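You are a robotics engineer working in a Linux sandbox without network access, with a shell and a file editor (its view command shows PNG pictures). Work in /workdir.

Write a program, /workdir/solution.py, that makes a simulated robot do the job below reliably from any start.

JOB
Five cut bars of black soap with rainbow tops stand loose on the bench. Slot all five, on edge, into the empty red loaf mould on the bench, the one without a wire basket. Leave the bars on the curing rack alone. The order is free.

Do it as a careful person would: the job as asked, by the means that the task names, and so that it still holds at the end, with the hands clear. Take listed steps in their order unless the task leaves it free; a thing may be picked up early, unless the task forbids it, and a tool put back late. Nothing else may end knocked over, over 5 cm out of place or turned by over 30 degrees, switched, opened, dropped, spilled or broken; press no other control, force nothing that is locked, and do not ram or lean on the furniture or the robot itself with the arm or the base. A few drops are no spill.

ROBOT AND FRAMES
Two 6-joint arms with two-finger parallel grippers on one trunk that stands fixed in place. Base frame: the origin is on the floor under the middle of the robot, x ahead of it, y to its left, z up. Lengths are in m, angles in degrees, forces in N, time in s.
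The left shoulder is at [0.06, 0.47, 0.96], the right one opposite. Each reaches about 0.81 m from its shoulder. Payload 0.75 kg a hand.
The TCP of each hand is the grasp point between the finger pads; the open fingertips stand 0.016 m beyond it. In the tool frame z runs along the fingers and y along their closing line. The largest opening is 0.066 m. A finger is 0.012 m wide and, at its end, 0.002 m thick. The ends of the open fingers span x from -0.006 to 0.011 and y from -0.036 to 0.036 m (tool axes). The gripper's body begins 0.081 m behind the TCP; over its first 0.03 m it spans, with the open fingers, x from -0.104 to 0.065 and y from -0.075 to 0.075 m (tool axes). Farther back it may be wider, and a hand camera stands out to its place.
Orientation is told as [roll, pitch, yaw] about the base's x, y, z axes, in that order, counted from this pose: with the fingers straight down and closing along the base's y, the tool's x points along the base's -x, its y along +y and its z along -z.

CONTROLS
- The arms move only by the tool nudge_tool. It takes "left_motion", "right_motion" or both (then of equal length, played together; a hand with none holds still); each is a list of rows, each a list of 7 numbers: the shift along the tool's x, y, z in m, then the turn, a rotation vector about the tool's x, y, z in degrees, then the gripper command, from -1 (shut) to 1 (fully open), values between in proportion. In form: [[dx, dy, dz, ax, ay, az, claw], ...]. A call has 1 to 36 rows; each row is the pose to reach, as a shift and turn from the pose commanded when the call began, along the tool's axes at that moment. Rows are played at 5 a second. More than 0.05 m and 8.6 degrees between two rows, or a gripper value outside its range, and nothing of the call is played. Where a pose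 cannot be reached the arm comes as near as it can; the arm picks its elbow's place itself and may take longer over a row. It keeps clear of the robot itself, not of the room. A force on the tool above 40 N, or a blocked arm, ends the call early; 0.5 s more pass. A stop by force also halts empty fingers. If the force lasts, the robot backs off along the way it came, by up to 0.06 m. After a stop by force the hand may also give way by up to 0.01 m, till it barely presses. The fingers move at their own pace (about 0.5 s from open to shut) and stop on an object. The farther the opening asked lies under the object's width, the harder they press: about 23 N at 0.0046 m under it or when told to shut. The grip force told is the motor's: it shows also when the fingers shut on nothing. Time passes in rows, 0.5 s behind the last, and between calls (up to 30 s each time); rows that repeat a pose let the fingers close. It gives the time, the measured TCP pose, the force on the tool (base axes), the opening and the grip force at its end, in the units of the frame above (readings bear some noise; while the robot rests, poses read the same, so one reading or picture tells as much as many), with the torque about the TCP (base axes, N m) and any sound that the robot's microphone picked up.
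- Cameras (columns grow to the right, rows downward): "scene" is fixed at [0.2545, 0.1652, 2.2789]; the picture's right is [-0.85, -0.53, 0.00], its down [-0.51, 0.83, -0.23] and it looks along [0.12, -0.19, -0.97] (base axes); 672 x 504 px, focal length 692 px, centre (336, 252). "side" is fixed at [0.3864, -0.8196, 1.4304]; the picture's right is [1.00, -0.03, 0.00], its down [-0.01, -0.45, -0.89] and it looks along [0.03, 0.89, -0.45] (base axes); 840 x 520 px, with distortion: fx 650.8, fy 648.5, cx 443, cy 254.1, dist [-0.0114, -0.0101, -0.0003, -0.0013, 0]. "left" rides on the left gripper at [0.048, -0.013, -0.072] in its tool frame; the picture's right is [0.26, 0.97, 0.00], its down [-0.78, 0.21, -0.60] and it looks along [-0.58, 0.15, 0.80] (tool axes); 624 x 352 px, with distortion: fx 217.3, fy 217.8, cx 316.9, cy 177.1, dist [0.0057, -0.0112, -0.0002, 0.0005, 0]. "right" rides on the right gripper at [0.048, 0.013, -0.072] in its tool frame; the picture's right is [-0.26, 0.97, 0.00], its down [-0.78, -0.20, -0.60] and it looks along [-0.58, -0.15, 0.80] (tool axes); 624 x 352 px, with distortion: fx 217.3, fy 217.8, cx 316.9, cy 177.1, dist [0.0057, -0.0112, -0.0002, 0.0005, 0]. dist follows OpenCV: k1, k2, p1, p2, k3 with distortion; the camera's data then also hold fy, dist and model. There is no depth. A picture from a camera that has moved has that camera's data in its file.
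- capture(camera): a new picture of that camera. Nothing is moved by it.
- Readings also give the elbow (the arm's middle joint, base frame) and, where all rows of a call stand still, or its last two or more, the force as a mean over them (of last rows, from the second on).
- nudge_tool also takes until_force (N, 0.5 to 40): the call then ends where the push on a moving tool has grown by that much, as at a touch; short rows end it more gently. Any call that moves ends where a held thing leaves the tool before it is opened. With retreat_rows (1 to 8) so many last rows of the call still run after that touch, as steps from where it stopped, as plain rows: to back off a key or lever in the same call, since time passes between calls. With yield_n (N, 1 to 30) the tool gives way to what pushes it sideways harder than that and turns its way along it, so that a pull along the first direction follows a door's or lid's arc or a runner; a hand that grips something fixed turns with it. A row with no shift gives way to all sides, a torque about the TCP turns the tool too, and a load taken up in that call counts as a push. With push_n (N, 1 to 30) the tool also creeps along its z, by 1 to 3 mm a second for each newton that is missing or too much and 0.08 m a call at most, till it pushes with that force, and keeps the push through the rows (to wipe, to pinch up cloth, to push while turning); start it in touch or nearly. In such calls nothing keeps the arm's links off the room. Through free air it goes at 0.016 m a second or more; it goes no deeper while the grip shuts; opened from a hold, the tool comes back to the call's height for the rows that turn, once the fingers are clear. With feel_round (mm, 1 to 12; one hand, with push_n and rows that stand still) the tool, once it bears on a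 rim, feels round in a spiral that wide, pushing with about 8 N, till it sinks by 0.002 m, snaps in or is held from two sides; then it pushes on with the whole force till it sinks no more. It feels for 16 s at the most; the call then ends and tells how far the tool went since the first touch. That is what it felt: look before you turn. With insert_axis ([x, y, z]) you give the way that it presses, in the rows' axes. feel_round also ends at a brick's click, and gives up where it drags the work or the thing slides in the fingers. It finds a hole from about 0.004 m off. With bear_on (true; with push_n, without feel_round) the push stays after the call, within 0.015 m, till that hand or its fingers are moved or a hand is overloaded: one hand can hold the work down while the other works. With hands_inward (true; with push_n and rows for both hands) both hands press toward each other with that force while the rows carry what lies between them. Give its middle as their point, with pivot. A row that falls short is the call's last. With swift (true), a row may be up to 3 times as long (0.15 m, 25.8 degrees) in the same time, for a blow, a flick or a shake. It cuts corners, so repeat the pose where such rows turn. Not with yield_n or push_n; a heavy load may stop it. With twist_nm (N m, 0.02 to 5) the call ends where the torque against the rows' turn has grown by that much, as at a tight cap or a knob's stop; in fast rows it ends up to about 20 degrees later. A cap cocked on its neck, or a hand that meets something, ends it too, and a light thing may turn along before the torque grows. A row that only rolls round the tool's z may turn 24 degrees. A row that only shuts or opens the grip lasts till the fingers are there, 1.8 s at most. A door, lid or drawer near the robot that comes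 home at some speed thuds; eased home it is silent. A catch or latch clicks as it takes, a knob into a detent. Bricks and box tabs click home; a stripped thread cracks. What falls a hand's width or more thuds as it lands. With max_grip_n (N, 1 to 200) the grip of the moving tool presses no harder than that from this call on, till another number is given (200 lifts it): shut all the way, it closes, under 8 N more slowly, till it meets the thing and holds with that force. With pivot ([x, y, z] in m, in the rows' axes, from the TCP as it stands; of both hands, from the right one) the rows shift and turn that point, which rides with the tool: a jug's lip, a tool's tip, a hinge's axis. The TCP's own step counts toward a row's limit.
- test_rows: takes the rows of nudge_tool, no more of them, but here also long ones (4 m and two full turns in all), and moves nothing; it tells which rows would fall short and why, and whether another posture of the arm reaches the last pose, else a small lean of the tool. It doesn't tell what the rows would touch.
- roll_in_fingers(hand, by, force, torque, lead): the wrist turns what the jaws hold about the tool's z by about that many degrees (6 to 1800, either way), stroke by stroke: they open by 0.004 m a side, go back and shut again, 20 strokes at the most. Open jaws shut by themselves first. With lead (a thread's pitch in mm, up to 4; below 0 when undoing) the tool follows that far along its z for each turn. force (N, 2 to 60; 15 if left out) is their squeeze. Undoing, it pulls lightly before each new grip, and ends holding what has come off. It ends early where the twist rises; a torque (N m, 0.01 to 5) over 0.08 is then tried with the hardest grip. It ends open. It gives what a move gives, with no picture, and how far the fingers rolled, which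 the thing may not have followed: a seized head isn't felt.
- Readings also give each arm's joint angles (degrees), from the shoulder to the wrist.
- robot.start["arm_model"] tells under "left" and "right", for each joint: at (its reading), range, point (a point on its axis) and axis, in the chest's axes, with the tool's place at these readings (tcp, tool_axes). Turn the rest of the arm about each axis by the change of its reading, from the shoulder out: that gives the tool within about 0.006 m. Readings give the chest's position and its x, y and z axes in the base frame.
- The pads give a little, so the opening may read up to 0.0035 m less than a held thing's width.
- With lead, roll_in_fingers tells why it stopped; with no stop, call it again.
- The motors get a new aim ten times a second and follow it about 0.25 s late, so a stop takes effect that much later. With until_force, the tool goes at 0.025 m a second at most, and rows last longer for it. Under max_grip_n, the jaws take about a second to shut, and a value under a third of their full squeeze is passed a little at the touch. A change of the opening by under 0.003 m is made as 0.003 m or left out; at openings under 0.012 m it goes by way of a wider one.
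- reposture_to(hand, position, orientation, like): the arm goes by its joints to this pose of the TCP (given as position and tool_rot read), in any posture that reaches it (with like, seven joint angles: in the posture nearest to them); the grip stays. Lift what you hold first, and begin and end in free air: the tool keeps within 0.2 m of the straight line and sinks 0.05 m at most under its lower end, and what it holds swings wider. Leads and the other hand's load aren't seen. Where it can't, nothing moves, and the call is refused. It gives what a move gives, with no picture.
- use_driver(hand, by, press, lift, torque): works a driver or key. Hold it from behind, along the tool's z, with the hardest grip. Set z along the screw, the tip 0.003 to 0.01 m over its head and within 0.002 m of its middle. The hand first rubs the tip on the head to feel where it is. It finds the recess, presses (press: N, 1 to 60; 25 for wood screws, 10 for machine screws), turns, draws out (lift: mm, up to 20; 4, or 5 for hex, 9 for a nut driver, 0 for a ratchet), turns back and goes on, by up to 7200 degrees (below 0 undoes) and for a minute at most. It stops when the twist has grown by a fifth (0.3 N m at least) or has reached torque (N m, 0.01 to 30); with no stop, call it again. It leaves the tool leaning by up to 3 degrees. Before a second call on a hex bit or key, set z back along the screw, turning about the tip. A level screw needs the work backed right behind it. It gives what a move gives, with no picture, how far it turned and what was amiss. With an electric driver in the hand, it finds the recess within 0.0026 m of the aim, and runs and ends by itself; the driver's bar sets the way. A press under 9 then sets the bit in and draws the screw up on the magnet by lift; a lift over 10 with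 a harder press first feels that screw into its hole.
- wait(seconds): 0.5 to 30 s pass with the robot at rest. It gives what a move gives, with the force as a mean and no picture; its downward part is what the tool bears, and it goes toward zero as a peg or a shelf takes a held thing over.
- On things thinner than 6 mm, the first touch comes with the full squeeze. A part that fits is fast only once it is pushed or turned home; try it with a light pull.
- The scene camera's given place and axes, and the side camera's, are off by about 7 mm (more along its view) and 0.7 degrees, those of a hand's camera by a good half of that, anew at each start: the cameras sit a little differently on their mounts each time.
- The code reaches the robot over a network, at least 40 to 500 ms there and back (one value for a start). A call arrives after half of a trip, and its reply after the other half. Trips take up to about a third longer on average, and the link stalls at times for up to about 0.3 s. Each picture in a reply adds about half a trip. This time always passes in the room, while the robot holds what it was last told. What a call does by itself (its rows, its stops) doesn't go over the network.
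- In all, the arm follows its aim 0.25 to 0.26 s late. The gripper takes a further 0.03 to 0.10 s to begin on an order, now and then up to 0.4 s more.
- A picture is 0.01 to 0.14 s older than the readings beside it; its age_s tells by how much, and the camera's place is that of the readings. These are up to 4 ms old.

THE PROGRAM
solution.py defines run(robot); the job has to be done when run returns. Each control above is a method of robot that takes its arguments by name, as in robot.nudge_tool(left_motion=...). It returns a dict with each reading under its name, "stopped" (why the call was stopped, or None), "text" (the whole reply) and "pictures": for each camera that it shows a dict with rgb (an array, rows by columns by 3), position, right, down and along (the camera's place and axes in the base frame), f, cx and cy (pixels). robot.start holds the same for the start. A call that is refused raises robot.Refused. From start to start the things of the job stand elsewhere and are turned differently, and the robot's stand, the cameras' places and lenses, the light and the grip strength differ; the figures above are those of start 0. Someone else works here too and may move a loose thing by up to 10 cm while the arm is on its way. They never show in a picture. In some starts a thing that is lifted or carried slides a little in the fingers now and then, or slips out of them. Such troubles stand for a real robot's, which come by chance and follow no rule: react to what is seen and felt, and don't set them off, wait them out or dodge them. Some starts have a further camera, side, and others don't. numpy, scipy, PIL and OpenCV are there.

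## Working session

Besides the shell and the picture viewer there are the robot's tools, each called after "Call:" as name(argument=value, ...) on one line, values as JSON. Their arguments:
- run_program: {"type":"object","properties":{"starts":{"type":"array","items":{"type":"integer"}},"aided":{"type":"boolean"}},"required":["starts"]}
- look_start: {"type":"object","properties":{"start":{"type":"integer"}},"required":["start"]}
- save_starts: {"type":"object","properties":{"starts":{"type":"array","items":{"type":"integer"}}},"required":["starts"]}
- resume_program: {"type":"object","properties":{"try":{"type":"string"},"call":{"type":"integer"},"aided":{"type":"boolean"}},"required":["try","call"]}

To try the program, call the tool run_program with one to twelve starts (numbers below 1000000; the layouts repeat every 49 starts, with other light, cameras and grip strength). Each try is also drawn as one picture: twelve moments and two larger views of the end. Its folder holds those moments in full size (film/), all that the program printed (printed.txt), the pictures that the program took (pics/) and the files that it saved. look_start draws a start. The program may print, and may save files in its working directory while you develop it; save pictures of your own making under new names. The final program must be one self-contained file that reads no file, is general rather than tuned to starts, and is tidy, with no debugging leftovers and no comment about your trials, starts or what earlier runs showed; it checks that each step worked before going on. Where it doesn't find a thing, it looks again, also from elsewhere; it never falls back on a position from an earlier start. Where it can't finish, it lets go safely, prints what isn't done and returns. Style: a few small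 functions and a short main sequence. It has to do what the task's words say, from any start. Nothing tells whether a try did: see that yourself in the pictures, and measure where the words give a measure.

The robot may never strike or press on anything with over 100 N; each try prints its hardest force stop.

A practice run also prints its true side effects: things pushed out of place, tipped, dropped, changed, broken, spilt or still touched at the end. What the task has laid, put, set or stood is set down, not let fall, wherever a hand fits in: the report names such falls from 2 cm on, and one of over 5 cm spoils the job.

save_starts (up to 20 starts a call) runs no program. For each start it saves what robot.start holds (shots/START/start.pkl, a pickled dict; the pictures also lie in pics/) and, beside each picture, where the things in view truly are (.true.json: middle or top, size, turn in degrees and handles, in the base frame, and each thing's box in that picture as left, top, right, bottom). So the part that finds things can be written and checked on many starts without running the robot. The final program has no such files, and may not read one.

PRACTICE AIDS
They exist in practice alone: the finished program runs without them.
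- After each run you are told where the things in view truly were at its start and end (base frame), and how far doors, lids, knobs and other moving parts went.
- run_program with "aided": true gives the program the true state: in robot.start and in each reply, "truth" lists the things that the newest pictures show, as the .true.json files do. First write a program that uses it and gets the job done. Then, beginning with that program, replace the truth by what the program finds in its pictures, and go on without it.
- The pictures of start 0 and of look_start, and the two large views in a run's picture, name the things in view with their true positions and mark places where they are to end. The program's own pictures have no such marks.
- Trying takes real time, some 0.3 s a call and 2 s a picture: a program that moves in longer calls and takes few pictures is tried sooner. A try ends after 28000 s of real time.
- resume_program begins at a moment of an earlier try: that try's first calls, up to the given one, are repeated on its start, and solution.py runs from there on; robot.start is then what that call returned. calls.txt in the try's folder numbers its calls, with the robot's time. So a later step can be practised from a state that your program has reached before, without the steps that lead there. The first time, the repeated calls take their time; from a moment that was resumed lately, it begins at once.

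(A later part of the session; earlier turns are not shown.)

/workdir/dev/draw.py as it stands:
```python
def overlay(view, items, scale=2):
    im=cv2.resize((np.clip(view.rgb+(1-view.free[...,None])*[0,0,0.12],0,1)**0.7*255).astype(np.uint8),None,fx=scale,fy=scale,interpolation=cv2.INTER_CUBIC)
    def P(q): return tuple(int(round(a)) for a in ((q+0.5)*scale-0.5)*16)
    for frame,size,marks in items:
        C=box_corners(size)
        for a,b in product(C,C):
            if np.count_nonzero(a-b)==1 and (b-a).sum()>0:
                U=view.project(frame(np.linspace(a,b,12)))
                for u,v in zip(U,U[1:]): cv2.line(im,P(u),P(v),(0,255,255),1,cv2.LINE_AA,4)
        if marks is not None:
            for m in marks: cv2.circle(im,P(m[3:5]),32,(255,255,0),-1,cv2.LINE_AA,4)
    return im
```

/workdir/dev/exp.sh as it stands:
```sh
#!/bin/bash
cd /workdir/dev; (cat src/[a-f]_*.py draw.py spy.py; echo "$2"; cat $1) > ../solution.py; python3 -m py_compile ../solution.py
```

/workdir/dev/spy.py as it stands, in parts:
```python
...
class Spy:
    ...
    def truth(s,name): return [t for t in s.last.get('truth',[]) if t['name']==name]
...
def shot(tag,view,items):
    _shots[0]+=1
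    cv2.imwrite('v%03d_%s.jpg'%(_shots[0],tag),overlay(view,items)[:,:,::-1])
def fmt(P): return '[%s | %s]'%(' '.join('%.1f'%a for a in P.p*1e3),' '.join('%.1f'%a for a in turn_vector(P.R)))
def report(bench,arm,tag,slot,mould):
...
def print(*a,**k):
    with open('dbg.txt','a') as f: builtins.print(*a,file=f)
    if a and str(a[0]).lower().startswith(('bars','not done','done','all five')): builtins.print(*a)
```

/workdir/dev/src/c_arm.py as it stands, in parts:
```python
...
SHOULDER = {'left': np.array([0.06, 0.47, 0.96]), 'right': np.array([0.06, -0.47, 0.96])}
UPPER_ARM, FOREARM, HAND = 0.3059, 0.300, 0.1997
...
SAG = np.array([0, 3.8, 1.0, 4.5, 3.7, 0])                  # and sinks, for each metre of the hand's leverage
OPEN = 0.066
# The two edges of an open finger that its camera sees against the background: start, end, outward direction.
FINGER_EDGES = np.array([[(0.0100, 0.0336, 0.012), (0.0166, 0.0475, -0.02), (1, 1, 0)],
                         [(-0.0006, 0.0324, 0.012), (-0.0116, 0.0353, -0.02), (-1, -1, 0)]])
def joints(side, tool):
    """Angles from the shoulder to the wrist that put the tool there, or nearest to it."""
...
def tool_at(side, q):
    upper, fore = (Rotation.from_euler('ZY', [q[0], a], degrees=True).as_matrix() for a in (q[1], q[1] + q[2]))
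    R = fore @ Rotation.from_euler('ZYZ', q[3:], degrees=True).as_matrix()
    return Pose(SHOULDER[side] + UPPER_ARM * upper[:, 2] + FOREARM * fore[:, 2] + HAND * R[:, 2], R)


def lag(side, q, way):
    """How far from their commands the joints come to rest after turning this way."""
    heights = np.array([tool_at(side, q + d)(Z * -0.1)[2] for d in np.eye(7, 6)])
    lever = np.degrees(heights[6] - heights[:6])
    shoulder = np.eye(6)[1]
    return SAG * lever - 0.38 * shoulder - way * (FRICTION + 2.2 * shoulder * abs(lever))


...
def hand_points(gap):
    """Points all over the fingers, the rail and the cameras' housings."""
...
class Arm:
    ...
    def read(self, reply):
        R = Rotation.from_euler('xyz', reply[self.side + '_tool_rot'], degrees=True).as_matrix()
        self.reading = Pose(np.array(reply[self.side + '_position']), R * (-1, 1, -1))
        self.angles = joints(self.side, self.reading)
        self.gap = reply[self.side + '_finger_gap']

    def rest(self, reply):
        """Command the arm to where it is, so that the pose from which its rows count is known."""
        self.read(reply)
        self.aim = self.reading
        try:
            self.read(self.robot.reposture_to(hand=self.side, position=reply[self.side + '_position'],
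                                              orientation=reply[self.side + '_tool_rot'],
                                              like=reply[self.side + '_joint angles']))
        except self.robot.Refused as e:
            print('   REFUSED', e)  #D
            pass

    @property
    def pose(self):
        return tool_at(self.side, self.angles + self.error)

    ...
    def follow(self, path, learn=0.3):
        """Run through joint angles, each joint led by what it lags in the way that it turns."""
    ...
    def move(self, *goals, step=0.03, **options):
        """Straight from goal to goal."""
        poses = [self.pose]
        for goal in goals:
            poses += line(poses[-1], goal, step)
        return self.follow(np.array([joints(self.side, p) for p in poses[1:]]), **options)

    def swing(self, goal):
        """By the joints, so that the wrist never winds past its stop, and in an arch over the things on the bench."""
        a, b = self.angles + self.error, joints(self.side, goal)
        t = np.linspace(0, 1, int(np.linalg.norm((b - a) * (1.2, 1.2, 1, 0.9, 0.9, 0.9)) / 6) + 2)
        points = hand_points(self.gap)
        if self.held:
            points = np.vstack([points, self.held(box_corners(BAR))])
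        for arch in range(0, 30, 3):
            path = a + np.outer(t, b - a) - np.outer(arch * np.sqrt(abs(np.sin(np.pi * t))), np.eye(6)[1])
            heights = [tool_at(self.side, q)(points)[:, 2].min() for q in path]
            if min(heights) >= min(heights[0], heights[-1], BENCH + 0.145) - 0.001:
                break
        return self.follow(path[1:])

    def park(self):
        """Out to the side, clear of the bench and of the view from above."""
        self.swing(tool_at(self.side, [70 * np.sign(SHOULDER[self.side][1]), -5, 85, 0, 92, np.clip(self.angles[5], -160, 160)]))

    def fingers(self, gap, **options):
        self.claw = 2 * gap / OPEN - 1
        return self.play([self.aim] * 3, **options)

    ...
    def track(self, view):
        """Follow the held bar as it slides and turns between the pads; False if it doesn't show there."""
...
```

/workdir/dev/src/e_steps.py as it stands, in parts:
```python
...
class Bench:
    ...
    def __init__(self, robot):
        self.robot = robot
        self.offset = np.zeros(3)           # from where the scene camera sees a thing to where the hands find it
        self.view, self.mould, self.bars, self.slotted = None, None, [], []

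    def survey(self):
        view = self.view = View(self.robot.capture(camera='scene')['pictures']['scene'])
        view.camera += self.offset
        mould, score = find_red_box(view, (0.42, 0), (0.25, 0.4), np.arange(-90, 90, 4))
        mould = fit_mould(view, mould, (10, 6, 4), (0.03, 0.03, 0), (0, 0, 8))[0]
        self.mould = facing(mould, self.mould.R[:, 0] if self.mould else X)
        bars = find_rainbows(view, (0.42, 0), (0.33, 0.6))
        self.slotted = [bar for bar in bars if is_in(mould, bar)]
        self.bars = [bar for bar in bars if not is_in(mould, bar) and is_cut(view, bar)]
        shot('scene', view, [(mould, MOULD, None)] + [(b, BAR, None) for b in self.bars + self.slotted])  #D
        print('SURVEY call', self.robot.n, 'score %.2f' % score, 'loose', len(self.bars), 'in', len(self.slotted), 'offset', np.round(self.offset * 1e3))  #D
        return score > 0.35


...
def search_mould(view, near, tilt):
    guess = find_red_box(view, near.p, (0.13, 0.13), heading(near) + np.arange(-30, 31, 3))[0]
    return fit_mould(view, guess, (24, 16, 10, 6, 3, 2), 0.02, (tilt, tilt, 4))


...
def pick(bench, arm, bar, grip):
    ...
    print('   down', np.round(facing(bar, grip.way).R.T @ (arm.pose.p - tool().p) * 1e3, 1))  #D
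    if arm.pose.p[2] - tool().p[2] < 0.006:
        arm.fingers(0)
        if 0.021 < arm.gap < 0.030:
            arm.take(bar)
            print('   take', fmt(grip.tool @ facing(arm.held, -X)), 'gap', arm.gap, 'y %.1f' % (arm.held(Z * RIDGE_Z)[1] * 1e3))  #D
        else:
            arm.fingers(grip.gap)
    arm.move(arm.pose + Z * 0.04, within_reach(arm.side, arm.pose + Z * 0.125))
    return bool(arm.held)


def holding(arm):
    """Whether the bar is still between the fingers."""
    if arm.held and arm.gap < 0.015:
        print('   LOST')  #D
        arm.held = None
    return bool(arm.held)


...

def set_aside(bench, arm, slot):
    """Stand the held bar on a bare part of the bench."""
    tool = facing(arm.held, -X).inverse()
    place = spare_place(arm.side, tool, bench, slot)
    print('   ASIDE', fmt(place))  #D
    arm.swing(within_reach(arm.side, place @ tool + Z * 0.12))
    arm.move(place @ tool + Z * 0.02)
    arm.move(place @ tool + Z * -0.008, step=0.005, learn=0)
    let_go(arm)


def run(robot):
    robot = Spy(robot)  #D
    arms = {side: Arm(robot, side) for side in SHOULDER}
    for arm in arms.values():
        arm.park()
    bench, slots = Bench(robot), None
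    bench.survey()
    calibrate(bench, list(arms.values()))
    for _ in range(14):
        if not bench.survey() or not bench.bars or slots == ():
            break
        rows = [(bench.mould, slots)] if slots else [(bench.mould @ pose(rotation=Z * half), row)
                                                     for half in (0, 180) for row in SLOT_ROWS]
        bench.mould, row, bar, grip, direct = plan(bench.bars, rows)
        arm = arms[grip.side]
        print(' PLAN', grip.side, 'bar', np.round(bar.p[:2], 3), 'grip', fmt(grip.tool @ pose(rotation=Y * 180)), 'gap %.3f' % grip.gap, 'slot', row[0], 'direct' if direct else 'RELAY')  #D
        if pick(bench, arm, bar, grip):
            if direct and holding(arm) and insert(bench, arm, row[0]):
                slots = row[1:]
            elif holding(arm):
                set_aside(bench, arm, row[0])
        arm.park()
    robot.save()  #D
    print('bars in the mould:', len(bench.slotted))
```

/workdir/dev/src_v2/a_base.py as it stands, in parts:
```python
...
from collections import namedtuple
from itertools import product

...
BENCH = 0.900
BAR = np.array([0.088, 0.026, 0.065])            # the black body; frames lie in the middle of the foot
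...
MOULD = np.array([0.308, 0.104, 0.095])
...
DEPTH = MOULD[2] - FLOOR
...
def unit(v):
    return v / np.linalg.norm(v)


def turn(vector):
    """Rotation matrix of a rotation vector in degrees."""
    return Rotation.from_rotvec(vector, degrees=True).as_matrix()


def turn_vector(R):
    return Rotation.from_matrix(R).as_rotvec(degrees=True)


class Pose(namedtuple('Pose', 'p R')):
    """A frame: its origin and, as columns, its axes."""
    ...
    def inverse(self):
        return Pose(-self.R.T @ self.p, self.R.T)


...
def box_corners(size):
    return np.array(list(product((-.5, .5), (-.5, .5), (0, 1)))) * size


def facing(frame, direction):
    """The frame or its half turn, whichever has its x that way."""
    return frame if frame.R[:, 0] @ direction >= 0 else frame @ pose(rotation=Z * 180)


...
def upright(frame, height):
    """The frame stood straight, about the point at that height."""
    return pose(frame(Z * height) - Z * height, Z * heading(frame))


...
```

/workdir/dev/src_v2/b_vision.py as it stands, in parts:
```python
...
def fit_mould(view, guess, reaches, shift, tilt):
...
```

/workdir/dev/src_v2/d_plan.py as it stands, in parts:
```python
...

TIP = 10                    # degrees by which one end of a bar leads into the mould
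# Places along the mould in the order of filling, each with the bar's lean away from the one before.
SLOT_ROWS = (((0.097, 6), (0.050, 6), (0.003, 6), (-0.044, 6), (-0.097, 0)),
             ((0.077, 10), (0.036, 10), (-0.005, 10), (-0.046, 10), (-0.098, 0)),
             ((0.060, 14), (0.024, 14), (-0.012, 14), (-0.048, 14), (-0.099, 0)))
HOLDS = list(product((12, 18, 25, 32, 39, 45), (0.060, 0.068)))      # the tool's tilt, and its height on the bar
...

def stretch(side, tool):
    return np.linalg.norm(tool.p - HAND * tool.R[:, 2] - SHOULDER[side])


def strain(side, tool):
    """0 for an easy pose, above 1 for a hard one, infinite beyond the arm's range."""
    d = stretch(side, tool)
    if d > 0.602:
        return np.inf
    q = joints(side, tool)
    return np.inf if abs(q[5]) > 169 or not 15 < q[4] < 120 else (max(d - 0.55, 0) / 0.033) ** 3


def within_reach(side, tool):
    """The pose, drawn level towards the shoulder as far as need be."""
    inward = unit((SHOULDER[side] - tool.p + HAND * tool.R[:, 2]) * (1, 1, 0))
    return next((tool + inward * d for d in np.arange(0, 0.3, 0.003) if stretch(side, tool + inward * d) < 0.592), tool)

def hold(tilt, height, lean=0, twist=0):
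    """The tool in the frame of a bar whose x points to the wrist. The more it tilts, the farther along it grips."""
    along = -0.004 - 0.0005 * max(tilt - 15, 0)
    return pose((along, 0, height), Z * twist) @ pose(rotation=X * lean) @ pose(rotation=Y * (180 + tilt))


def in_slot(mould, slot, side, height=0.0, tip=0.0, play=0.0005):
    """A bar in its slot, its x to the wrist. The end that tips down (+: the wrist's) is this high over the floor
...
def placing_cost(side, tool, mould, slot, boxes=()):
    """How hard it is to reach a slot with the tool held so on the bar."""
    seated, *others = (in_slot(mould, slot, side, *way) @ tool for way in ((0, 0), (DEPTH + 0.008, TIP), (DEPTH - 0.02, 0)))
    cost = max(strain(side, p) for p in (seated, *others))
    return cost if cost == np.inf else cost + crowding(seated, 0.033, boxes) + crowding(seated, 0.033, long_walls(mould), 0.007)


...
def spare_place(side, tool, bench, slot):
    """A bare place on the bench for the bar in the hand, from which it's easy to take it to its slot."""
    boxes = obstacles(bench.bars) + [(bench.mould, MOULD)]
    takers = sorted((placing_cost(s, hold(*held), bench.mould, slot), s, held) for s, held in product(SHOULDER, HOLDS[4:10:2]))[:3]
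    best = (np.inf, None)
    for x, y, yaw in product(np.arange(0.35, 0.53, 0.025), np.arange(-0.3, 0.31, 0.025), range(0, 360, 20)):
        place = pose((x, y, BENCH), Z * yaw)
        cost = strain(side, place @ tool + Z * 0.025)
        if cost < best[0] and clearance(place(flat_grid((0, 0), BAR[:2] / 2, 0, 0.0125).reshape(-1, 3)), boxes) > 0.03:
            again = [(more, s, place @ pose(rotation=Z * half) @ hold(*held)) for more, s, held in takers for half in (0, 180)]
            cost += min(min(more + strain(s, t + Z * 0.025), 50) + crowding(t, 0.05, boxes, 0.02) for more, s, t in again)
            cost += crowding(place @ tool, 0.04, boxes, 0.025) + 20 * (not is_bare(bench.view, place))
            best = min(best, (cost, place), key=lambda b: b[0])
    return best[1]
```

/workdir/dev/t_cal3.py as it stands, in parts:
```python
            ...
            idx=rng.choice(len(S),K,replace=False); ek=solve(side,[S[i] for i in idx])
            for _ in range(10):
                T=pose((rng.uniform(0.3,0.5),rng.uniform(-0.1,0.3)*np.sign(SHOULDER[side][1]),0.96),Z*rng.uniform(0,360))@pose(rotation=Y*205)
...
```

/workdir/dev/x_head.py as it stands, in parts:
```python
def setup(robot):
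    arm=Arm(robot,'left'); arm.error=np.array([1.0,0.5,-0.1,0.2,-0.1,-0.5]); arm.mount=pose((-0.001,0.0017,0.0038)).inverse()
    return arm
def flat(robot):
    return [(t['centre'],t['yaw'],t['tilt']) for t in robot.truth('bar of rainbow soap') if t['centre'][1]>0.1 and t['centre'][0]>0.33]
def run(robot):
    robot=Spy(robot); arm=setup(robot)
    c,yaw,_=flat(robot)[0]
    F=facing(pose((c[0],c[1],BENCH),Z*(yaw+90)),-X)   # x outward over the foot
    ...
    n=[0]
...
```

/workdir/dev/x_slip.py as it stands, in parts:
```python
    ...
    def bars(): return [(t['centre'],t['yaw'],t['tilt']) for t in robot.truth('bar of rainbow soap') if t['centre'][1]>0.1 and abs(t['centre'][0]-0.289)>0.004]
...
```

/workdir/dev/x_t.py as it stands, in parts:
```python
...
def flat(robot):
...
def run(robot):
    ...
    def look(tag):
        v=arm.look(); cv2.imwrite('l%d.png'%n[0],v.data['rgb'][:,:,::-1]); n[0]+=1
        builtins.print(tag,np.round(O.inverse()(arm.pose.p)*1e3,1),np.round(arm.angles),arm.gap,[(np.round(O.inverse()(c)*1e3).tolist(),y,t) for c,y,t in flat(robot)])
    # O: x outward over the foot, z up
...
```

View /tmp/z.png

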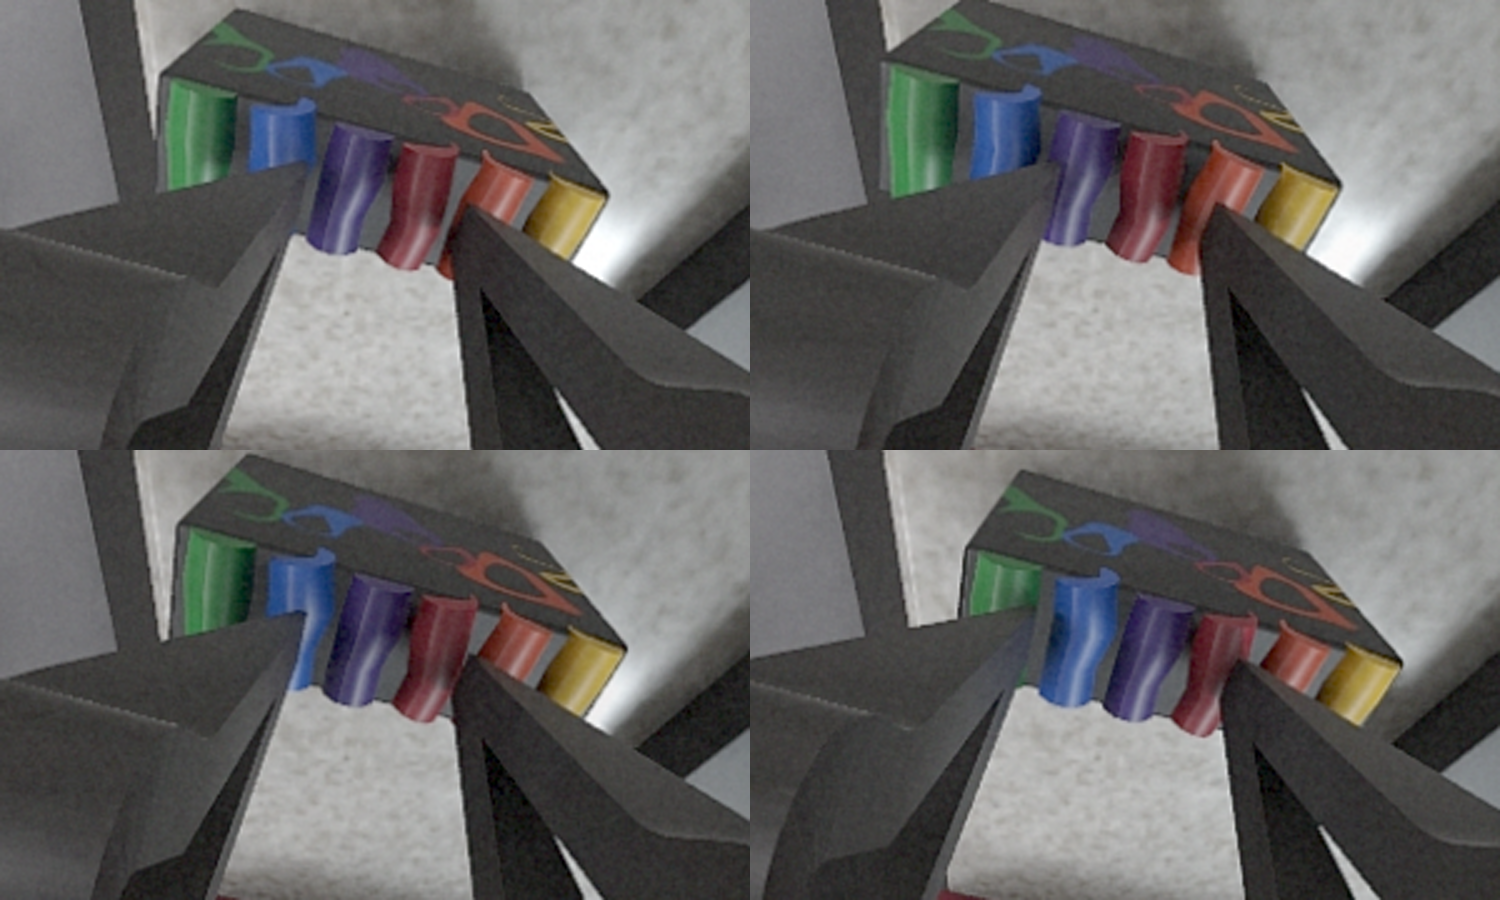

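```bash
cd /workdir/dev; cat > x_b.py <<'E'
    # O: x outward over the foot, z up; origin at the foot's lower edge
    O=F@pose((0.036+PUSH,0,0))
    def tool(theta,dx=0,dz=0):
        R=turn(Y*(theta-BETA))@turn(Z*90)@turn(Y*180)
        if abs(joints('left',O@Pose(np.zeros(3),turn(Z*90)@turn(Y*180)))[5])>130: R=R@turn(Z*180)
        sg=np.sign((turn(Y*-theta)@R)[0,1])
        b=0.070-0.066*np.cos(np.radians(BETA))
        B=turn(Y*theta)@np.array([-b,0,0.026])+(dx,0,dz)
        return O@Pose(B-R@np.array([0.004,sg*0.033,0.016]),R)
    arm.claw=1.0
    arm.swing(tool(0,-PUSH-0.01,0.06)); arm.move(tool(0,-PUSH-0.01,0.02)); arm.move(tool(0,-PUSH-0.01,0.004),step=0.006); look('down')
    arm.move(tool(0,0,0.004),step=0.004); look('pushed')
    arm.move(tool(0,0,-C),step=0.004,learn=0); look('press')
    arm.fingers(SHUT,max_grip_n=GRIP); look('shut')
    for a in range(0,75,15):
        arm.move(*[tool(t,SLIDE*t/75,-C) for t in (a+3,a+6,a+9,a+12,a+15)],learn=0); look(a+15)
        if flat(robot)[0][2]>105-a: break
    arm.fingers(OPEN); look('open'); arm.move(arm.pose@pose(Z*-0.04)+Z*0.02,step=0.01,learn=0); look('end')
E
python3 - <<'E'
s=open('/workdir/dev/x_head.py').read()
s=s.replace("[(np.round(O.inverse()(c)*1e3)","np.round(robot.last['left_contact_force']),robot.last['left_finger_force'],[(np.round(O.inverse()(c)*1e3)")
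open('/workdir/dev/x_head.py','w').write(s)
E
cat x_head.py x_b.py > x_t.py; ./exp.sh x_t.py "BETA=13;PUSH=0.006;C=0.008;SHUT=0.060;GRIP=6;SLIDE=0.01"
```

```text
(no output)
```

Call:
resume_program(try="019_start3", call=19, aided=true)

```text
start 3: the program ran to its end; ended at 60 s after 24 calls; force stops 0; side effects: none; picture: runs/030_start3/film.png
truly, at the start (base frame, m): bar of rainbow soap middle [0.289, 0.259, 0.936], turned 170.0 degrees; spare mould top [0.352, 0.002, 0.906], turned 165.0 degrees; bar of rainbow soap middle [0.28, -0.293, 0.936], turned 117.0 degrees; bar of rainbow soap middle [0.392, 0.218, 0.936], turned -116.0 degrees; bar of rainbow soap middle [0.375, -0.299, 0.936], turned -118.0 degrees; bar of rainbow soap middle [0.481, -0.242, 0.936], turned -133.0 degrees; empty loaf mould middle [0.352, 0.002, 0.947], turned 165.0 degrees; pink spatula spoon middle [0.562, 0.258, 0.904], turned -47.0 degrees
truly, at the end (base frame, m): bar of rainbow soap middle [0.271, 0.269, 0.936], turned 169.0 degrees; spare mould top [0.352, 0.002, 0.906], turned 165.0 degrees; bar of rainbow soap middle [0.28, -0.293, 0.936], turned 117.0 degrees; bar of rainbow soap middle [0.405, 0.212, 0.913], turned -118.0 degrees; bar of rainbow soap middle [0.375, -0.299, 0.936], turned -118.0 degrees; bar of rainbow soap middle [0.481, -0.242, 0.936], turned -133.0 degrees; empty loaf mould middle [0.352, 0.002, 0.947], turned 165.0 degrees; pink spatula spoon middle [0.562, 0.258, 0.904], turned -47.0 degrees; kitchen scale tare button middle [0.574, 0.37, 0.919], slid to -0.0 (shut 0.0, open 0.002); lid middle [0.3, -1.005, 1.106], turned -110.0 degrees; soap trimming middle [0.373, -0.824, 0.906], turned -18.0 degrees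; washing-up liquid middle [0.3, -1.005, 1.006], turned -110.0 degrees; soap trimming middle [0.402, -0.781, 0.904], turned -65.0 degrees; soap trimming middle [0.368, -0.913, 0.905], turned 76.0 degrees; soap trimming middle [0.401, -0.867, 0.904], turned 29.0 degrees; kitchen scale middle [0.66, 0.425, 0.909], turned -90.0 degrees
truly, parts that move: kitchen scale tare button slides from 0 (shut) to 2 (open) mm: -0 at the start, -0 to -0 on the way, -0 at the end
down [-57.3   3.1  39.2] [-36.  48.  47.  -2.  97.  82.] 0.0659 [ 3. -4.  5.] 0.1 [([-42.0, 0.0, 13.0], -117.0, 90)]
pushed [-42.8   2.7  39.7] [-37.  45.  53.  -2.  95.  82.] 0.0659 [ 20. -14.   3.] 0.0 [([-33.0, 0.0, 13.0], -118.0, 90)]
press [-41.1   2.8  30. ] [-37.  44.  56.  -2.  92.  82.] 0.0659 [13. -9. 18.] 0.1 [([-32.0, -0.0, 13.0], -118.0, 90)]
shut [-41.1   2.8  30.1] [-37.  44.  56.  -2.  92.  82.] 0.0655 [ 3. -1. 12.] 6.9 [([-32.0, -0.0, 13.0], -118.0, 90)]
15 [-30.2   3.1  42.8] [-38.  30.  75.   0.  71.  80.] 0.0629 [12. -7.  4.] 4.8 [([-25.0, -0.0, 22.0], -118.0, 74)]
30 [-16.9   3.8  51.2] [-40.  19.  92.   4.  51.  76.] 0.0622 [12. -8.  7.] 2.6 [([-17.0, 0.0, 30.0], -118.0, 59)]
45 [-1.8  4.3 56.4] [-42.  10. 107.  15.  31.  66.] 0.0611 [12. -8.  7.] 0.1 [([-8.0, 0.0, 35.0], -118.0, 43)]
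60 [ 5.5  5.5 84.6] [-44.   2. 120.  62.  14.  18.] 0.0611 [ 14. -14.  28.] 0.0 [([-5.0, -0.0, 13.0], -118.0, 90)]
open [ 7.1  6.8 84.3] [-45.   2. 120.  62.  13.  19.] 0.0659 [ 12. -14.  24.] 0.1 [([-5.0, -0.0, 13.0], -118.0, 90)]
end [ 39.1   7.4 129.4] [-47.  -9. 120.  40.  21.  40.] 0.0659 [ 3.  1. -9.] 0.0 [([-5.0, -0.0, 13.0], -118.0, 90)]
```

```bash
cd /workdir/dev; cat t_plan.py; cat lib0.py | head -40; cat layouts.py | head -30; ls /workdir/shots | wc -l; sed -n 1,60p /workdir/runs/013_start2/dbg.txt | cut -c1-200
```

```text
import sys,pickle,time
exec(''.join(open('/workdir/dev/'+f).read() for f in ('src/a_base.py','src/b_vision.py','src/c_arm.py','src/d_plan.py')))
from layouts import layout
from types import SimpleNamespace as NS
is_bare=lambda *a:True
for s in [int(a) for a in sys.argv[1:]]:
    m,b,_=layout(s); t0=time.time()
    mould=pose((*m['centre'][:2],BENCH),Z*m['yaw']); bars=[pose((*t['centre'][:2],BENCH),Z*t['yaw']) for t in b]
    rows=[(mould@pose(rotation=Z*h),r) for h in (0,180) for r in SLOT_ROWS]; o=[]
    for _ in range(9):
        if not bars: break
        mould,slots,bar,g,direct=plan(bars,rows)
        if not o: o.append('%d%s'%(slots[0][1],'R' if mould.R[0,0]<-.5 else ''))
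        T=facing(bar,g.way)@g.tool; cl=clearance(T(hand_points(g.gap)),obstacles(bars,bar)+[(mould,MOULD)])
        tilt=np.degrees(np.arcsin(g.tool.R[2,0]/np.hypot(g.tool.R[2,0],g.tool.R[2,2]))); lean=np.degrees(np.arcsin(g.tool.R[2,1])); H=hold(tilt,g.tool.p[2])
        bars=[x for x in bars if x is not bar]
        t='%s%.0f%s%s%s'%(g.side[0],tilt,'h' if g.tool.p[2]>0.065 else '','/%.0f'%lean if abs(lean)>1 else '',' c%d'%(cl*1e3) if cl<0.006 else '')
        if direct: o.append(t+' %.1f'%placing_cost(g.side,H,mould,slots[0],obstacles(bars))); slots=slots[1:]
        else:
            p=spare_place(g.side,H,NS(bars=bars,mould=mould,view=None,offset=0*Z),slots[0]); bars.append(p); o.append('RELAY '+t+' %.2f,%.2f'%tuple(p.p[:2]))
        rows=[(mould,slots)]
    print('%2d'%s,'%.0fs'%(time.time()-t0),' | '.join(o),flush=True)
import pickle, time
import numpy as np, cv2
from scipy.spatial.transform import Rotation as Rot
R0=np.diag([-1.,1,-1])
def rv(v): return Rot.from_rotvec(np.asarray(v,float),degrees=True).as_matrix()
def rpy(r): return Rot.from_euler('xyz',r,degrees=True).as_matrix()@R0
def torpy(R): return Rot.from_matrix(R@R0).as_euler('xyz',degrees=True)
class Rig:
    def __init__(s,robot):
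        s.r=robot; s.last=dict(robot.start); s.log=[('start',None,robot.start)]; s.claw={'left':1,'right':1}
        s.cmd={h:s.pose(h) for h in ('left','right')}
    def call(s,name,**k):
        t=time.time()
        r=getattr(s.r,name)(**k); s.last.update(r); s.log.append((name,k,r)); return r
    def pose(s,h): return np.array(s.last[h+'_position']),rpy(s.last[h+'_tool_rot'])
    def move(s,h,p,R,claw=None,step=0.03,astep=7,hold=1,rel='cmd',**k):
        if claw is not None: s.claw[h]=claw
        p0,Ra=s.cmd[h] if rel=='cmd' else s.pose(h)
        d=Ra.T@(np.array(p)-p0); w=Rot.from_matrix(Ra.T@R).as_rotvec(degrees=True)
        n=int(max(1,np.ceil(np.linalg.norm(d)/step),np.ceil(np.linalg.norm(w)/astep)))
        rows=[[*(d*(i+1)/n),*(w*(i+1)/n),s.claw[h]] for i in range(n)]
        rows+= [rows[-1]]*hold
        rows=[[float(x) for x in r] for r in rows]
        r=s.call('nudge_tool',**{h+'_motion':rows},**k)
        pc,Rc=s.cmd[h]; s.cmd[h]=(pc+Rc@d,Rc@rv(w))
        print('%5.1f'%r['clock'],h,'cmd',np.round(s.cmd[h][0],4),np.round(torpy(s.cmd[h][1]),1),'got',r[h+'_position'],r[h+'_tool_rot'],'F',r[h+'_contact_force'],'M',r[h+'_moment'],'gap',r[h+'_finger_gap'],r[h+'_finger_force'],r['stopped'],list(r['pictures']))
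        return r
    def save(s,n='log.pkl'): pickle.dump(s.log,open(n,'wb'))
SH={'left':np.array([.06,.47,.96]),'right':np.array([.06,-.47,.96])}
L1,L2,L3=0.3059,0.300,0.1997
Z=np.array([0,0,1.])
def unit(v): return np.asarray(v,float)/np.linalg.norm(v)
def ik(h,p,R):
    w=np.asarray(p)-L3*R[:,2]-SH[h]; d=np.linalg.norm(w)
    if d>L1+L2-1e-4: raise ValueError('reach %.3f'%d)
    psi=np.arctan2(w[1],w[0]); a=np.arctan2(np.hypot(w[0],w[1]),w[2])
    up=a-np.arccos((L1**2+d*d-L2**2)/(2*L1*d)); fo=a+np.arccos((L2**2+d*d-L1**2)/(2*L2*d))
    F=Rot.from_euler('ZY',[psi,fo]).as_matrix()
    e=Rot.from_matrix(F.T@R).as_euler('ZYZ')
    return np.degrees([psi,up,fo-up,*e])
import pickle,json,glob,numpy as np
def layout(s):
    th={}
    for f in glob.glob(f'/workdir/shots/{s}/pics/*.true.json'):
        for t in json.load(open(f))['things']:
            th[(t['name'],tuple(t.get('centre',t.get('top',[0]))))]=t
    m=[t for t in th.values() if t['name']=='empty loaf mould'][0]
    b=[t for t in th.values() if t['name']=='bar of rainbow soap']
    return m,b,list(th.values())
60
SURVEY call 4 score 0.69 loose 5 in 0 offset [0. 0. 0.]
   cal left 94 [-9.0 35.0 -5.0 | 0.1 2.1 2.5] [ -36.   22.   58.  -35.   77. -130.]
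   cal left 87 [-6.8 37.2 -2.2 | 0.5 1.1 3.1] [ -59.    5.   78.    2.   55. -159.]
   cal left 166 [-2.4 35.9 2.1 | -0.7 0.1 3.5] [ -81.   22.   59.   36.   78. -174.]
   fingers left [-1.8 -3.8 -1.7 | -0.2 0.0 0.4] 43
   cal right 110 [8.4 27.7 -4.3 | -1.6 -0.7 2.3] [  81.   10.   73.  -38.   77. -152.]
   cal right 149 [3.9 29.9 -9.3 | -1.1 -1.3 2.6] [ 55.  -8.  90.   0.  55. 173.]
   cal right 154 [-3.7 31.6 -10.8 | -0.4 -0.7 3.4] [ 27.   8.  75.  37.  78. 140.]
   fingers right [2.4 3.1 6.4 | 0.1 -0.0 -0.1] 48
   errors [array([ 0.3, -0.1, -0. , -0.5, -0.7,  2.8]), array([-0.3, -0.2, -0.1,  0.5, -0.6,  1.5])] mould [ 0.381 -0.011  0.9  ] rms [0.4 0.2 0.4 0.4 0.4]
SURVEY call 26 score 0.69 loose 5 in 0 offset [ 5. 30.  0.]
 PLAN right bar [ 0.26  -0.201] grip [-12.5 0.0 60.0 | 0.0 32.0 0.0] gap 0.055 slot (0.097, 6) direct
   hover [1.8 -3.0 3.3 | 0.0 0.0 0.5] 22
   near [-0.2 0.1 1.1 | 0.0 0.0 -0.2] 22 tool [-2.5 1.4 -1.6 | 0.1 -0.4 -0.2]
   down [ 0.9  2.9 -0.1]
   take [-0.6 -2.2 1.0 | 0.0 -0.0 -0.1] gap 0.0255 y -2.2
      track [-0.  -1.5  3.4] 0.14 gap 0.0255
   high [1.2 -0.7 1.6 | 0.0 0.0 1.5] 35
      track [-0.1  0.7 -1.6] 0.13 gap 0.0255
   low [-1.3 -0.0 -0.6 | -0.1 -0.0 -0.1] 53
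     pre  est [-4.3 10.6 98.7 | -0.1 9.6 -1.4] true along 94 across 2 z 97 tilt 9 yaw -1 M [0.378, -0.01, 0.947] 168.0
     dip  est [-3.9 8.9 90.0 | -0.1 10.1 -0.9] true along 93 across 3 z 88 tilt 10 yaw -1 M [0.378, -0.01, 0.947] 168.0
     in   est [1.4 7.5 65.3 | 0.3 -0.5 -0.1] true along 95 across 1 z 62 tilt 6 yaw 0 M [0.378, -0.01, 0.947] 168.0
      track [-0.6 -0.   4.3] 0.12 gap 0.0255
   miss [-2.5 0.5 -2.4 | 0.3 3.8 -0.1]
     down est [-1.1 1.3 3.9 | 0.9 0.6 0.3] true along 95 across 0 z 1 tilt 6 yaw 0 M [0.378, -0.01, 0.947] 168.0
     left true along 99 across 0 z 0 tilt 0 yaw 1 M [0.378, -0.011, 0.947] 168.0
SURVEY call 51 score 0.65 loose 4 in 1 offset [ 5. 30.  0.]
 PLAN right bar [ 0.272 -0.326] grip [-9.0 0.0 60.0 | 0.0 25.0 0.0] gap 0.055 slot (0.05, 6) direct
   hover [-0.8 -0.9 -0.8 | 0.0 0.0 1.6] 73
   near [-0.3 -0.8 0.1 | 0.0 0.0 0.0] 20 tool [0.1 -1.5 -3.7 | 1.0 0.2 0.0]
   down [-1.5 -2.   1. ]
   take [2.8 0.7 4.2 | -0.0 -0.2 0.1] gap 0.0255 y 0.7
      track [ 0.6 -2.3  3.6] 0.15 gap 0.0255
   high [1.0 -0.9 1.9 | -0.1 0.0 1.4] 57
      track [0.  0.3 0.3] 0.14 gap 0.0255
   low [-0.2 0.2 0.0 | -0.1 -0.0 0.1] 55
     pre  est [-3.9 11.1 98.7 | -0.1 9.5 -0.7] true along 46 across 2 z 96 tilt 9 yaw 1 M [0.378, -0.011, 0.947] 168.0
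     dip  est [-4.4 11.2 90.2 | -0.0 9.6 -1.2] true along 47 across 2 z 88 tilt 9 yaw 0 M [0.378, -0.011, 0.947] 168.0
     in   est [0.9 8.4 67.4 | 0.1 -0.0 -0.1] true along 47 across 0 z 63 tilt 7 yaw 0 M [0.378, -0.011, 0.947] 168.0
      track [-1.3  2.7  1.3] 0.1 gap 0.0255
   miss [-0.1 1.4 -2.4 | 0.1 1.3 -0.1]
     down est [-0.6 3.6 1.3 | 0.5 0.4 -0.2] true along 48 across 0 z 1 tilt 6 yaw 0 M [0.378, -0.011, 0.947] 168.0
     left true along 52 across 0 z 0 tilt 0 yaw 0 M [0.378, -0.011, 0.947] 168.0
SURVEY call 80 score 0.61 loose 3 in 2 offset [ 5. 30.  0.]
 PLAN right bar [ 0.477 -0.273] grip [-9.0 0.0 60.0 | 0.0 25.0 0.0] gap 0.055 slot (0.003, 6) direct
   hover [1.6 -0.8 3.2 | 0.0 0.0 2.0] 79
   near [0.4 0.1 0.8 | 0.0 0.0 0.1] 22 tool [1.3 1.4 -1.8 | -0.4 0.1 0.0]
   down [-1.2  0.4  1.6]
   take [1.9 -0.2 -1.2 | 0.0 -0.5 0.1] gap 0.0255 y -0.2
      track [-0.8  1.5 -2.1] 0.05 gap 0.0255
   high [1.1 -0.2 2.0 | -0.0 0.0 1.5] 61
      track [ 0.2 -0.4  0.7] 0.03 gap 0.0255
   low [-0.0 0.1 0.0 | -0.0 0.0 0.1] 47
     pre  est [-5.2 7.0 102.3 | -0.3 10.0 -0.9] true along -3 across 1 z 102 tilt 13 yaw 0 M [0.378, -0.011, 0.947] 168.0
     dip  est [-5.7 8.5 94.9 | 0.5 10.1 -0.6] true along -2 across -1 z 94 tilt 13 yaw 1 M [0.378, -0.011, 0.947] 168.0
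     in   est [1.1 6.1 68.7 | 0.4 -0.1 0.1] true along -1 across 0 z 68 tilt 7 yaw 0 M [0.378, -0.011, 0.947] 168.0
      track [-0.2  0.3  0.5] 0.02 gap 0.0255
   miss [0.6 -0.9 1.5 | 0.4 0.4 0.1]
     down est [-0.8 1.0 1.8 | 0.5 0.3 0.2] true along 0 across 0 z 2 tilt 6 yaw 0 M [0.378, -0.011, 0.947] 168.0
```

```bash
cd /workdir/dev; cp -r src src_v3; python3 - <<'E'
import re
p='src/c_arm.py'; s=open(p).read()
s=s.replace('''        try:
            self.read(self.robot.reposture_to(hand=self.side, position=reply[self.side + '_position'],
                                              orientation=reply[self.side + '_tool_rot'],
                                              like=reply[self.side + '_joint angles']))
        except self.robot.Refused as e:
            print('   REFUSED', e)  #D
            pass
''','''        with suppress(self.robot.Refused):
            self.read(self.robot.reposture_to(hand=self.side, position=reply[self.side + '_position'],
                                              orientation=reply[self.side + '_tool_rot'],
                                              like=reply[self.side + '_joint angles']))
''')
s=s.replace('''        self.gap = reply[self.side + '_finger_gap']
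''','''        self.gap = reply[self.side + '_finger_gap']
        if self.gap < 0.015:
            self.held = None
''')
old=s[s.index("    def swing(self, goal):"):s.index("    def park(self):")]
new='''    def headroom(self, tool):
        """How high the lowest point of the hand and its load would be over the bench."""
        load = [self.held(box_corners(BAR))] if self.held else []
        return tool(np.vstack([hand_points(self.gap), *load]))[:, 2].min() - BENCH

    def rise(self):
        """Up and out of everything on the bench."""
        for _ in range(5):
            lack = CLEAR - self.headroom(self.pose)
            if lack < 0.008:
                return True
            self.move(*(within_reach(self.side, self.pose + Z * lack * t, 0.6) for t in (0.3, 0.6, 1)), step=0.02, learn=0)
        return False

    def swing(self, goal):
        """By the joints, so that the wrist never winds past its stop, and in an arch over the things on the bench."""
        for _ in range(3):
            if not self.rise():
                break
            a, b = self.angles + self.error, joints(self.side, goal)
            t = np.linspace(0, 1, int(np.linalg.norm((b - a) * (1.2, 1.2, 1, 0.9, 0.9, 0.9)) / 6) + 2)
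            for arch in range(0, 30, 3):
                path = a + np.outer(t, b - a) - np.outer(arch * np.sqrt(abs(np.sin(np.pi * t))), np.eye(6)[1])
                heights = [self.headroom(tool_at(self.side, q)) for q in path]
                if min(heights) >= min(heights[0], heights[-1], 0.145) - 0.001:
                    break
            loaded = bool(self.held)
            if self.follow(path[1:]):
                return True
            if loaded and not self.held:
                break
        return False

'''
s=s.replace(old,new)
s=s.replace("OPEN = 0.066\n","OPEN = 0.066\nCLEAR = 0.12                # a height over the bench that clears the mould and the bars\n")
s=s.replace('''def lag(side''','''def stretch(side, tool):
    return np.linalg.norm(tool.p - HAND * tool.R[:, 2] - SHOULDER[side])


def within_reach(side, tool, most=0.585):
    """The pose, drawn level towards the shoulder as far as need be."""
    inward = unit((SHOULDER[side] - tool.p + HAND * tool.R[:, 2]) * (1, 1, 0))
    return next((tool + inward * d for d in np.arange(0, 0.3, 0.002) if stretch(side, tool + inward * d) < most), tool)


def lag(side''')
open(p,'w').write(s)
p='src/a_base.py'; s=open(p).read()
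s=s.replace("from itertools import product","from contextlib import suppress\nfrom itertools import product")
open(p,'w').write(s)
p='src/d_plan.py'; s=open(p).read()
old=s[s.index("def stretch(side"):s.index("def hold(tilt")]
new='''def strain(side, tool):
    """0 for an easy pose, above 1 for a hard one, infinite beyond the arm's range."""
    d = stretch(side, tool)
    if d > 0.604:
        return np.inf
    bend, roll = abs(joints(side, tool)[4:])
    if bend > 123 or roll > 172:
        return np.inf
    return (np.maximum([(d - 0.55) / 0.027, (bend - 108) / 7, (30 - bend) / 10, (roll - 155) / 8], 0) ** 3).sum()


'''
s=s.replace(old,new)
s=s.replace("TIP = 10 ","TIP = 11 ")
s=s.replace("(-0.097, 0))","(-0.094, 3))").replace("(-0.098, 0))","(-0.095, 3))").replace("(-0.099, 0))","(-0.096, 3))")
s=s.replace("np.arange(0.35, 0.53, 0.025), np.arange(-0.3","bench.front + np.arange(0, 0.18, 0.025), np.arange(-0.3")
open(p,'w').write(s)

p='src/e_steps.py'; s=open(p).read()
s=s.replace("        self.view, self.mould, self.bars, self.slotted = None, None, [], []\n","        self.view, self.mould, self.bars, self.slotted = None, None, [], []\n        self.front = np.inf                 # the bench is known to reach this near\n")
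s=s.replace("        shot('scene'","        self.front = min([self.front] + [bar.p[0] for bar in self.bars[:5] if self.offset.any() and not self.slotted])\n        shot('scene'")
old=s[s.index("    arm.move(arm.pose + Z * 0.04, within_reach(arm.side, arm.pose + Z * 0.125))"):s.index("def set_aside")]
new='''    arm.rise()
    return bool(arm.held)


def let_go(arm, shift=0):
    arm.fingers(0.034)
    arm.held = None
    arm.move(arm.pose + shift + Z * 0.03, step=0.015, learn=0)
    arm.rise()


def sight(arm, mould, tag, search=False):
    """The mould as the hand sees it past the bar that it holds; None if either doesn't show."""
    view = arm.look()
    if not (arm.held and arm.track(view)):
        shot(tag + '_untracked', view, [])  #D
        print('  ', tag, 'UNTRACKED' if arm.held else 'LOST')  #D
        return None
    seen, marks = search_mould(view, mould, 0.5) if search else fit_mould(view, mould, (10, 5, 3, 2), 0.005, (0.5, 0.5, 1.5))
    shot(tag, view, [(seen, MOULD, marks), (arm.pose @ arm.held, BAR, None)])  #D
    print('  ', tag, fmt(mould.inverse() @ seen), len(marks))  #D
    return upright(seen, MOULD[2]) if len(marks) >= 15 else None


def insert(bench, arm, slot):
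    """Dip one end of the held bar into the mould, lay it against its wall, swing the other end in and lower the bar."""
    def tool(height, tip=0, play=0.0005, at=slot):
        return in_slot(mould, at, arm.side, height, tip, play) @ facing(arm.held, -X).inverse()

    def arrived(height):
        if not (arm.held and arm.track(arm.look())):
            return False
        miss = in_slot(mould, slot, arm.side, height).inverse() @ arm.pose @ facing(arm.held, -X)
        print('   miss', fmt(miss))  #D
        return miss.p[2] < 0.008 and abs(turn_vector(miss.R)[1]) < 6

    def state(tag):  #D
        report(bench, arm, tag, in_slot(mould, slot, arm.side), mould)  #D

    for tip in (TIP, TIP, -TIP):
        mould = bench.mould
        if arm.held:
            arm.swing(within_reach(arm.side, tool(0.15, at=(slot[0] * 0.3, 0))))
        mould = sight(arm, mould, 'high', True)
        if not mould:
            continue
        if placing_cost(arm.side, facing(arm.held, -X).inverse(), mould, slot) > 40:
            print('   COSTLY')  #D
            break
        arm.move(within_reach(arm.side, tool(DEPTH + 0.04, tip, 0.006), 0.595), tool(DEPTH + 0.012, tip, 0.006), step=0.02)
        mould = sight(arm, mould, 'low')
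        if not mould:
            continue
        arm.move(tool(DEPTH + 0.006, tip, 0.006), step=0.005)
        state('pre ')  #D
        if arm.held and arm.move(tool(DEPTH - 0.0065, tip, 0.005), tool(DEPTH - 0.0065, tip, -0.003),
                                 tool(DEPTH - 0.007, tip * 0.2, -0.004), tool(DEPTH - 0.014, 0, -0.004),
                                 tool(DEPTH - 0.024), step=0.003, learn=0) and arrived(DEPTH - 0.024):
            state('in  ')  #D
            arm.move(tool(-0.003), step=0.008, learn=0)
            if arrived(0):
                state('down')  #D
                let_go(arm, mould.R[:, 0] * 0.0004 * slot[1])
                state('left')  #D
                return True
        state('FAIL')  #D
        shot('fail', arm.look(), [(mould, MOULD, None)])  #D
    return False


'''
s=s.replace(old,new)
s=s.replace("direct and holding(arm) and insert","direct and insert").replace("elif holding(arm):","elif arm.held:")
s=s.replace("for _ in range(14):","for _ in range(10):")
s=s.replace("    print('bars in the mould:', len(bench.slotted))","    print('bars in the mould:', len(bench.slotted))\n    verdict(robot)  #D")
open(p,'w').write(s)
p='spy.py'; s=open(p).read()
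s+='''
def verdict(robot):
    B=robot.truth('bar of rainbow soap'); M=robot.truth('empty loaf mould')
    if not (B and M): return
    m=M[0]; F=pose(m['centre'],Z*m['yaw']); o=[]
    for b in B:
        q=F.inverse()(b['centre'])
        o.append('in%d/%d/%d'%(q[0]*1e3,round((b['centre'][2]-0.942)*1e3),b['tilt']) if abs(q[0])<.15 and abs(q[1])<.045 else 'OUT%s/%d'%(b['centre'],b['tilt']))
    m0=[t for t in robot.start['truth'] if t['name']=='empty loaf mould']
    print('VERDICT',*sorted(o),'mould moved',np.round((np.array(m['centre'])-m0[0]['centre'])[:2]*1e3) if m0 else '',m['yaw']-m0[0]['yaw'] if m0 else '')
'''
open(p,'w').write(s)
E
cat > sm.py <<'E'
import sys,glob,re
for d in sorted(glob.glob('/workdir/runs/%s_*'%sys.argv[1]),key=lambda d:int(d.split('start')[1])):
    try: L=open(d+'/dbg.txt').read().split('\n')
    except FileNotFoundError: print(d,'no dbg'); continue
    o=[d.split('/')[-1]]
    for l in L:
        w=l.split()
        if not w: continue
        if w[0]=='PLAN': o.append('|'+w[1][0]+('' if 'direct' in l else 'RELAY'))
        elif w[0]=='SURVEY': o.append('(%s)'%'/'.join(re.findall(r'(?:loose|in|flat) (\d)',l)))
        elif w[0] in('high','low'): o.append(w[0][0]+w[-1])
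        elif w[0]=='STOP': o.append('STOP%s:%s'%(w[1],'slip' if 'left the tool' in l else ' '.join(w[2:6])))
        elif w[0] in('FAIL','COSTLY','ASIDE','hover:','RAISE','TURN','NOFLAT','NEAR','BADGRIP'): o.append(w[0])
        elif w[0]=='left': o.append('ok')
        elif w[0]=='VERDICT': o.append('\n    '+l)
    print(*o)
E
./build.sh; python3 t_plan.py 0 1 10 25 38 34
```

```text
914 ../solution.py
 0 2s 14 | r45 5.9 | r32 1.9 | r25 0.3 | l39h 1.1 | l39 0.5
 1 2s 14 | r25 0.4 | r25 0.0 | r25 0.0 | l32 0.3 | l32 0.0
10 2s 10 | r39h 3.6 | r39 1.6 | r39 2.2 | l25 0.0 | l25 0.0
25 2s 14 | r39h 1.5 | r32 0.4 | r25 0.0 | l32 0.5 | l32 0.2
38 2s 14 | l45 7.9 | l45 4.1 | r32 0.5 | r25 0.0 | r25 0.0Traceback (most recent call last):
  File "/workdir/dev/t_plan.py", line 20, in <module>
    p=spare_place(g.side,H,NS(bars=bars,mould=mould,view=None,offset=0*Z),slots[0]); bars.append(p); o.append('RELAY '+t+' %.2f,%.2f'%tuple(p.p[:2]))
  File "<string>", line 632, in spare_place
AttributeError: 'types.SimpleNamespace' object has no attribute 'front'
```

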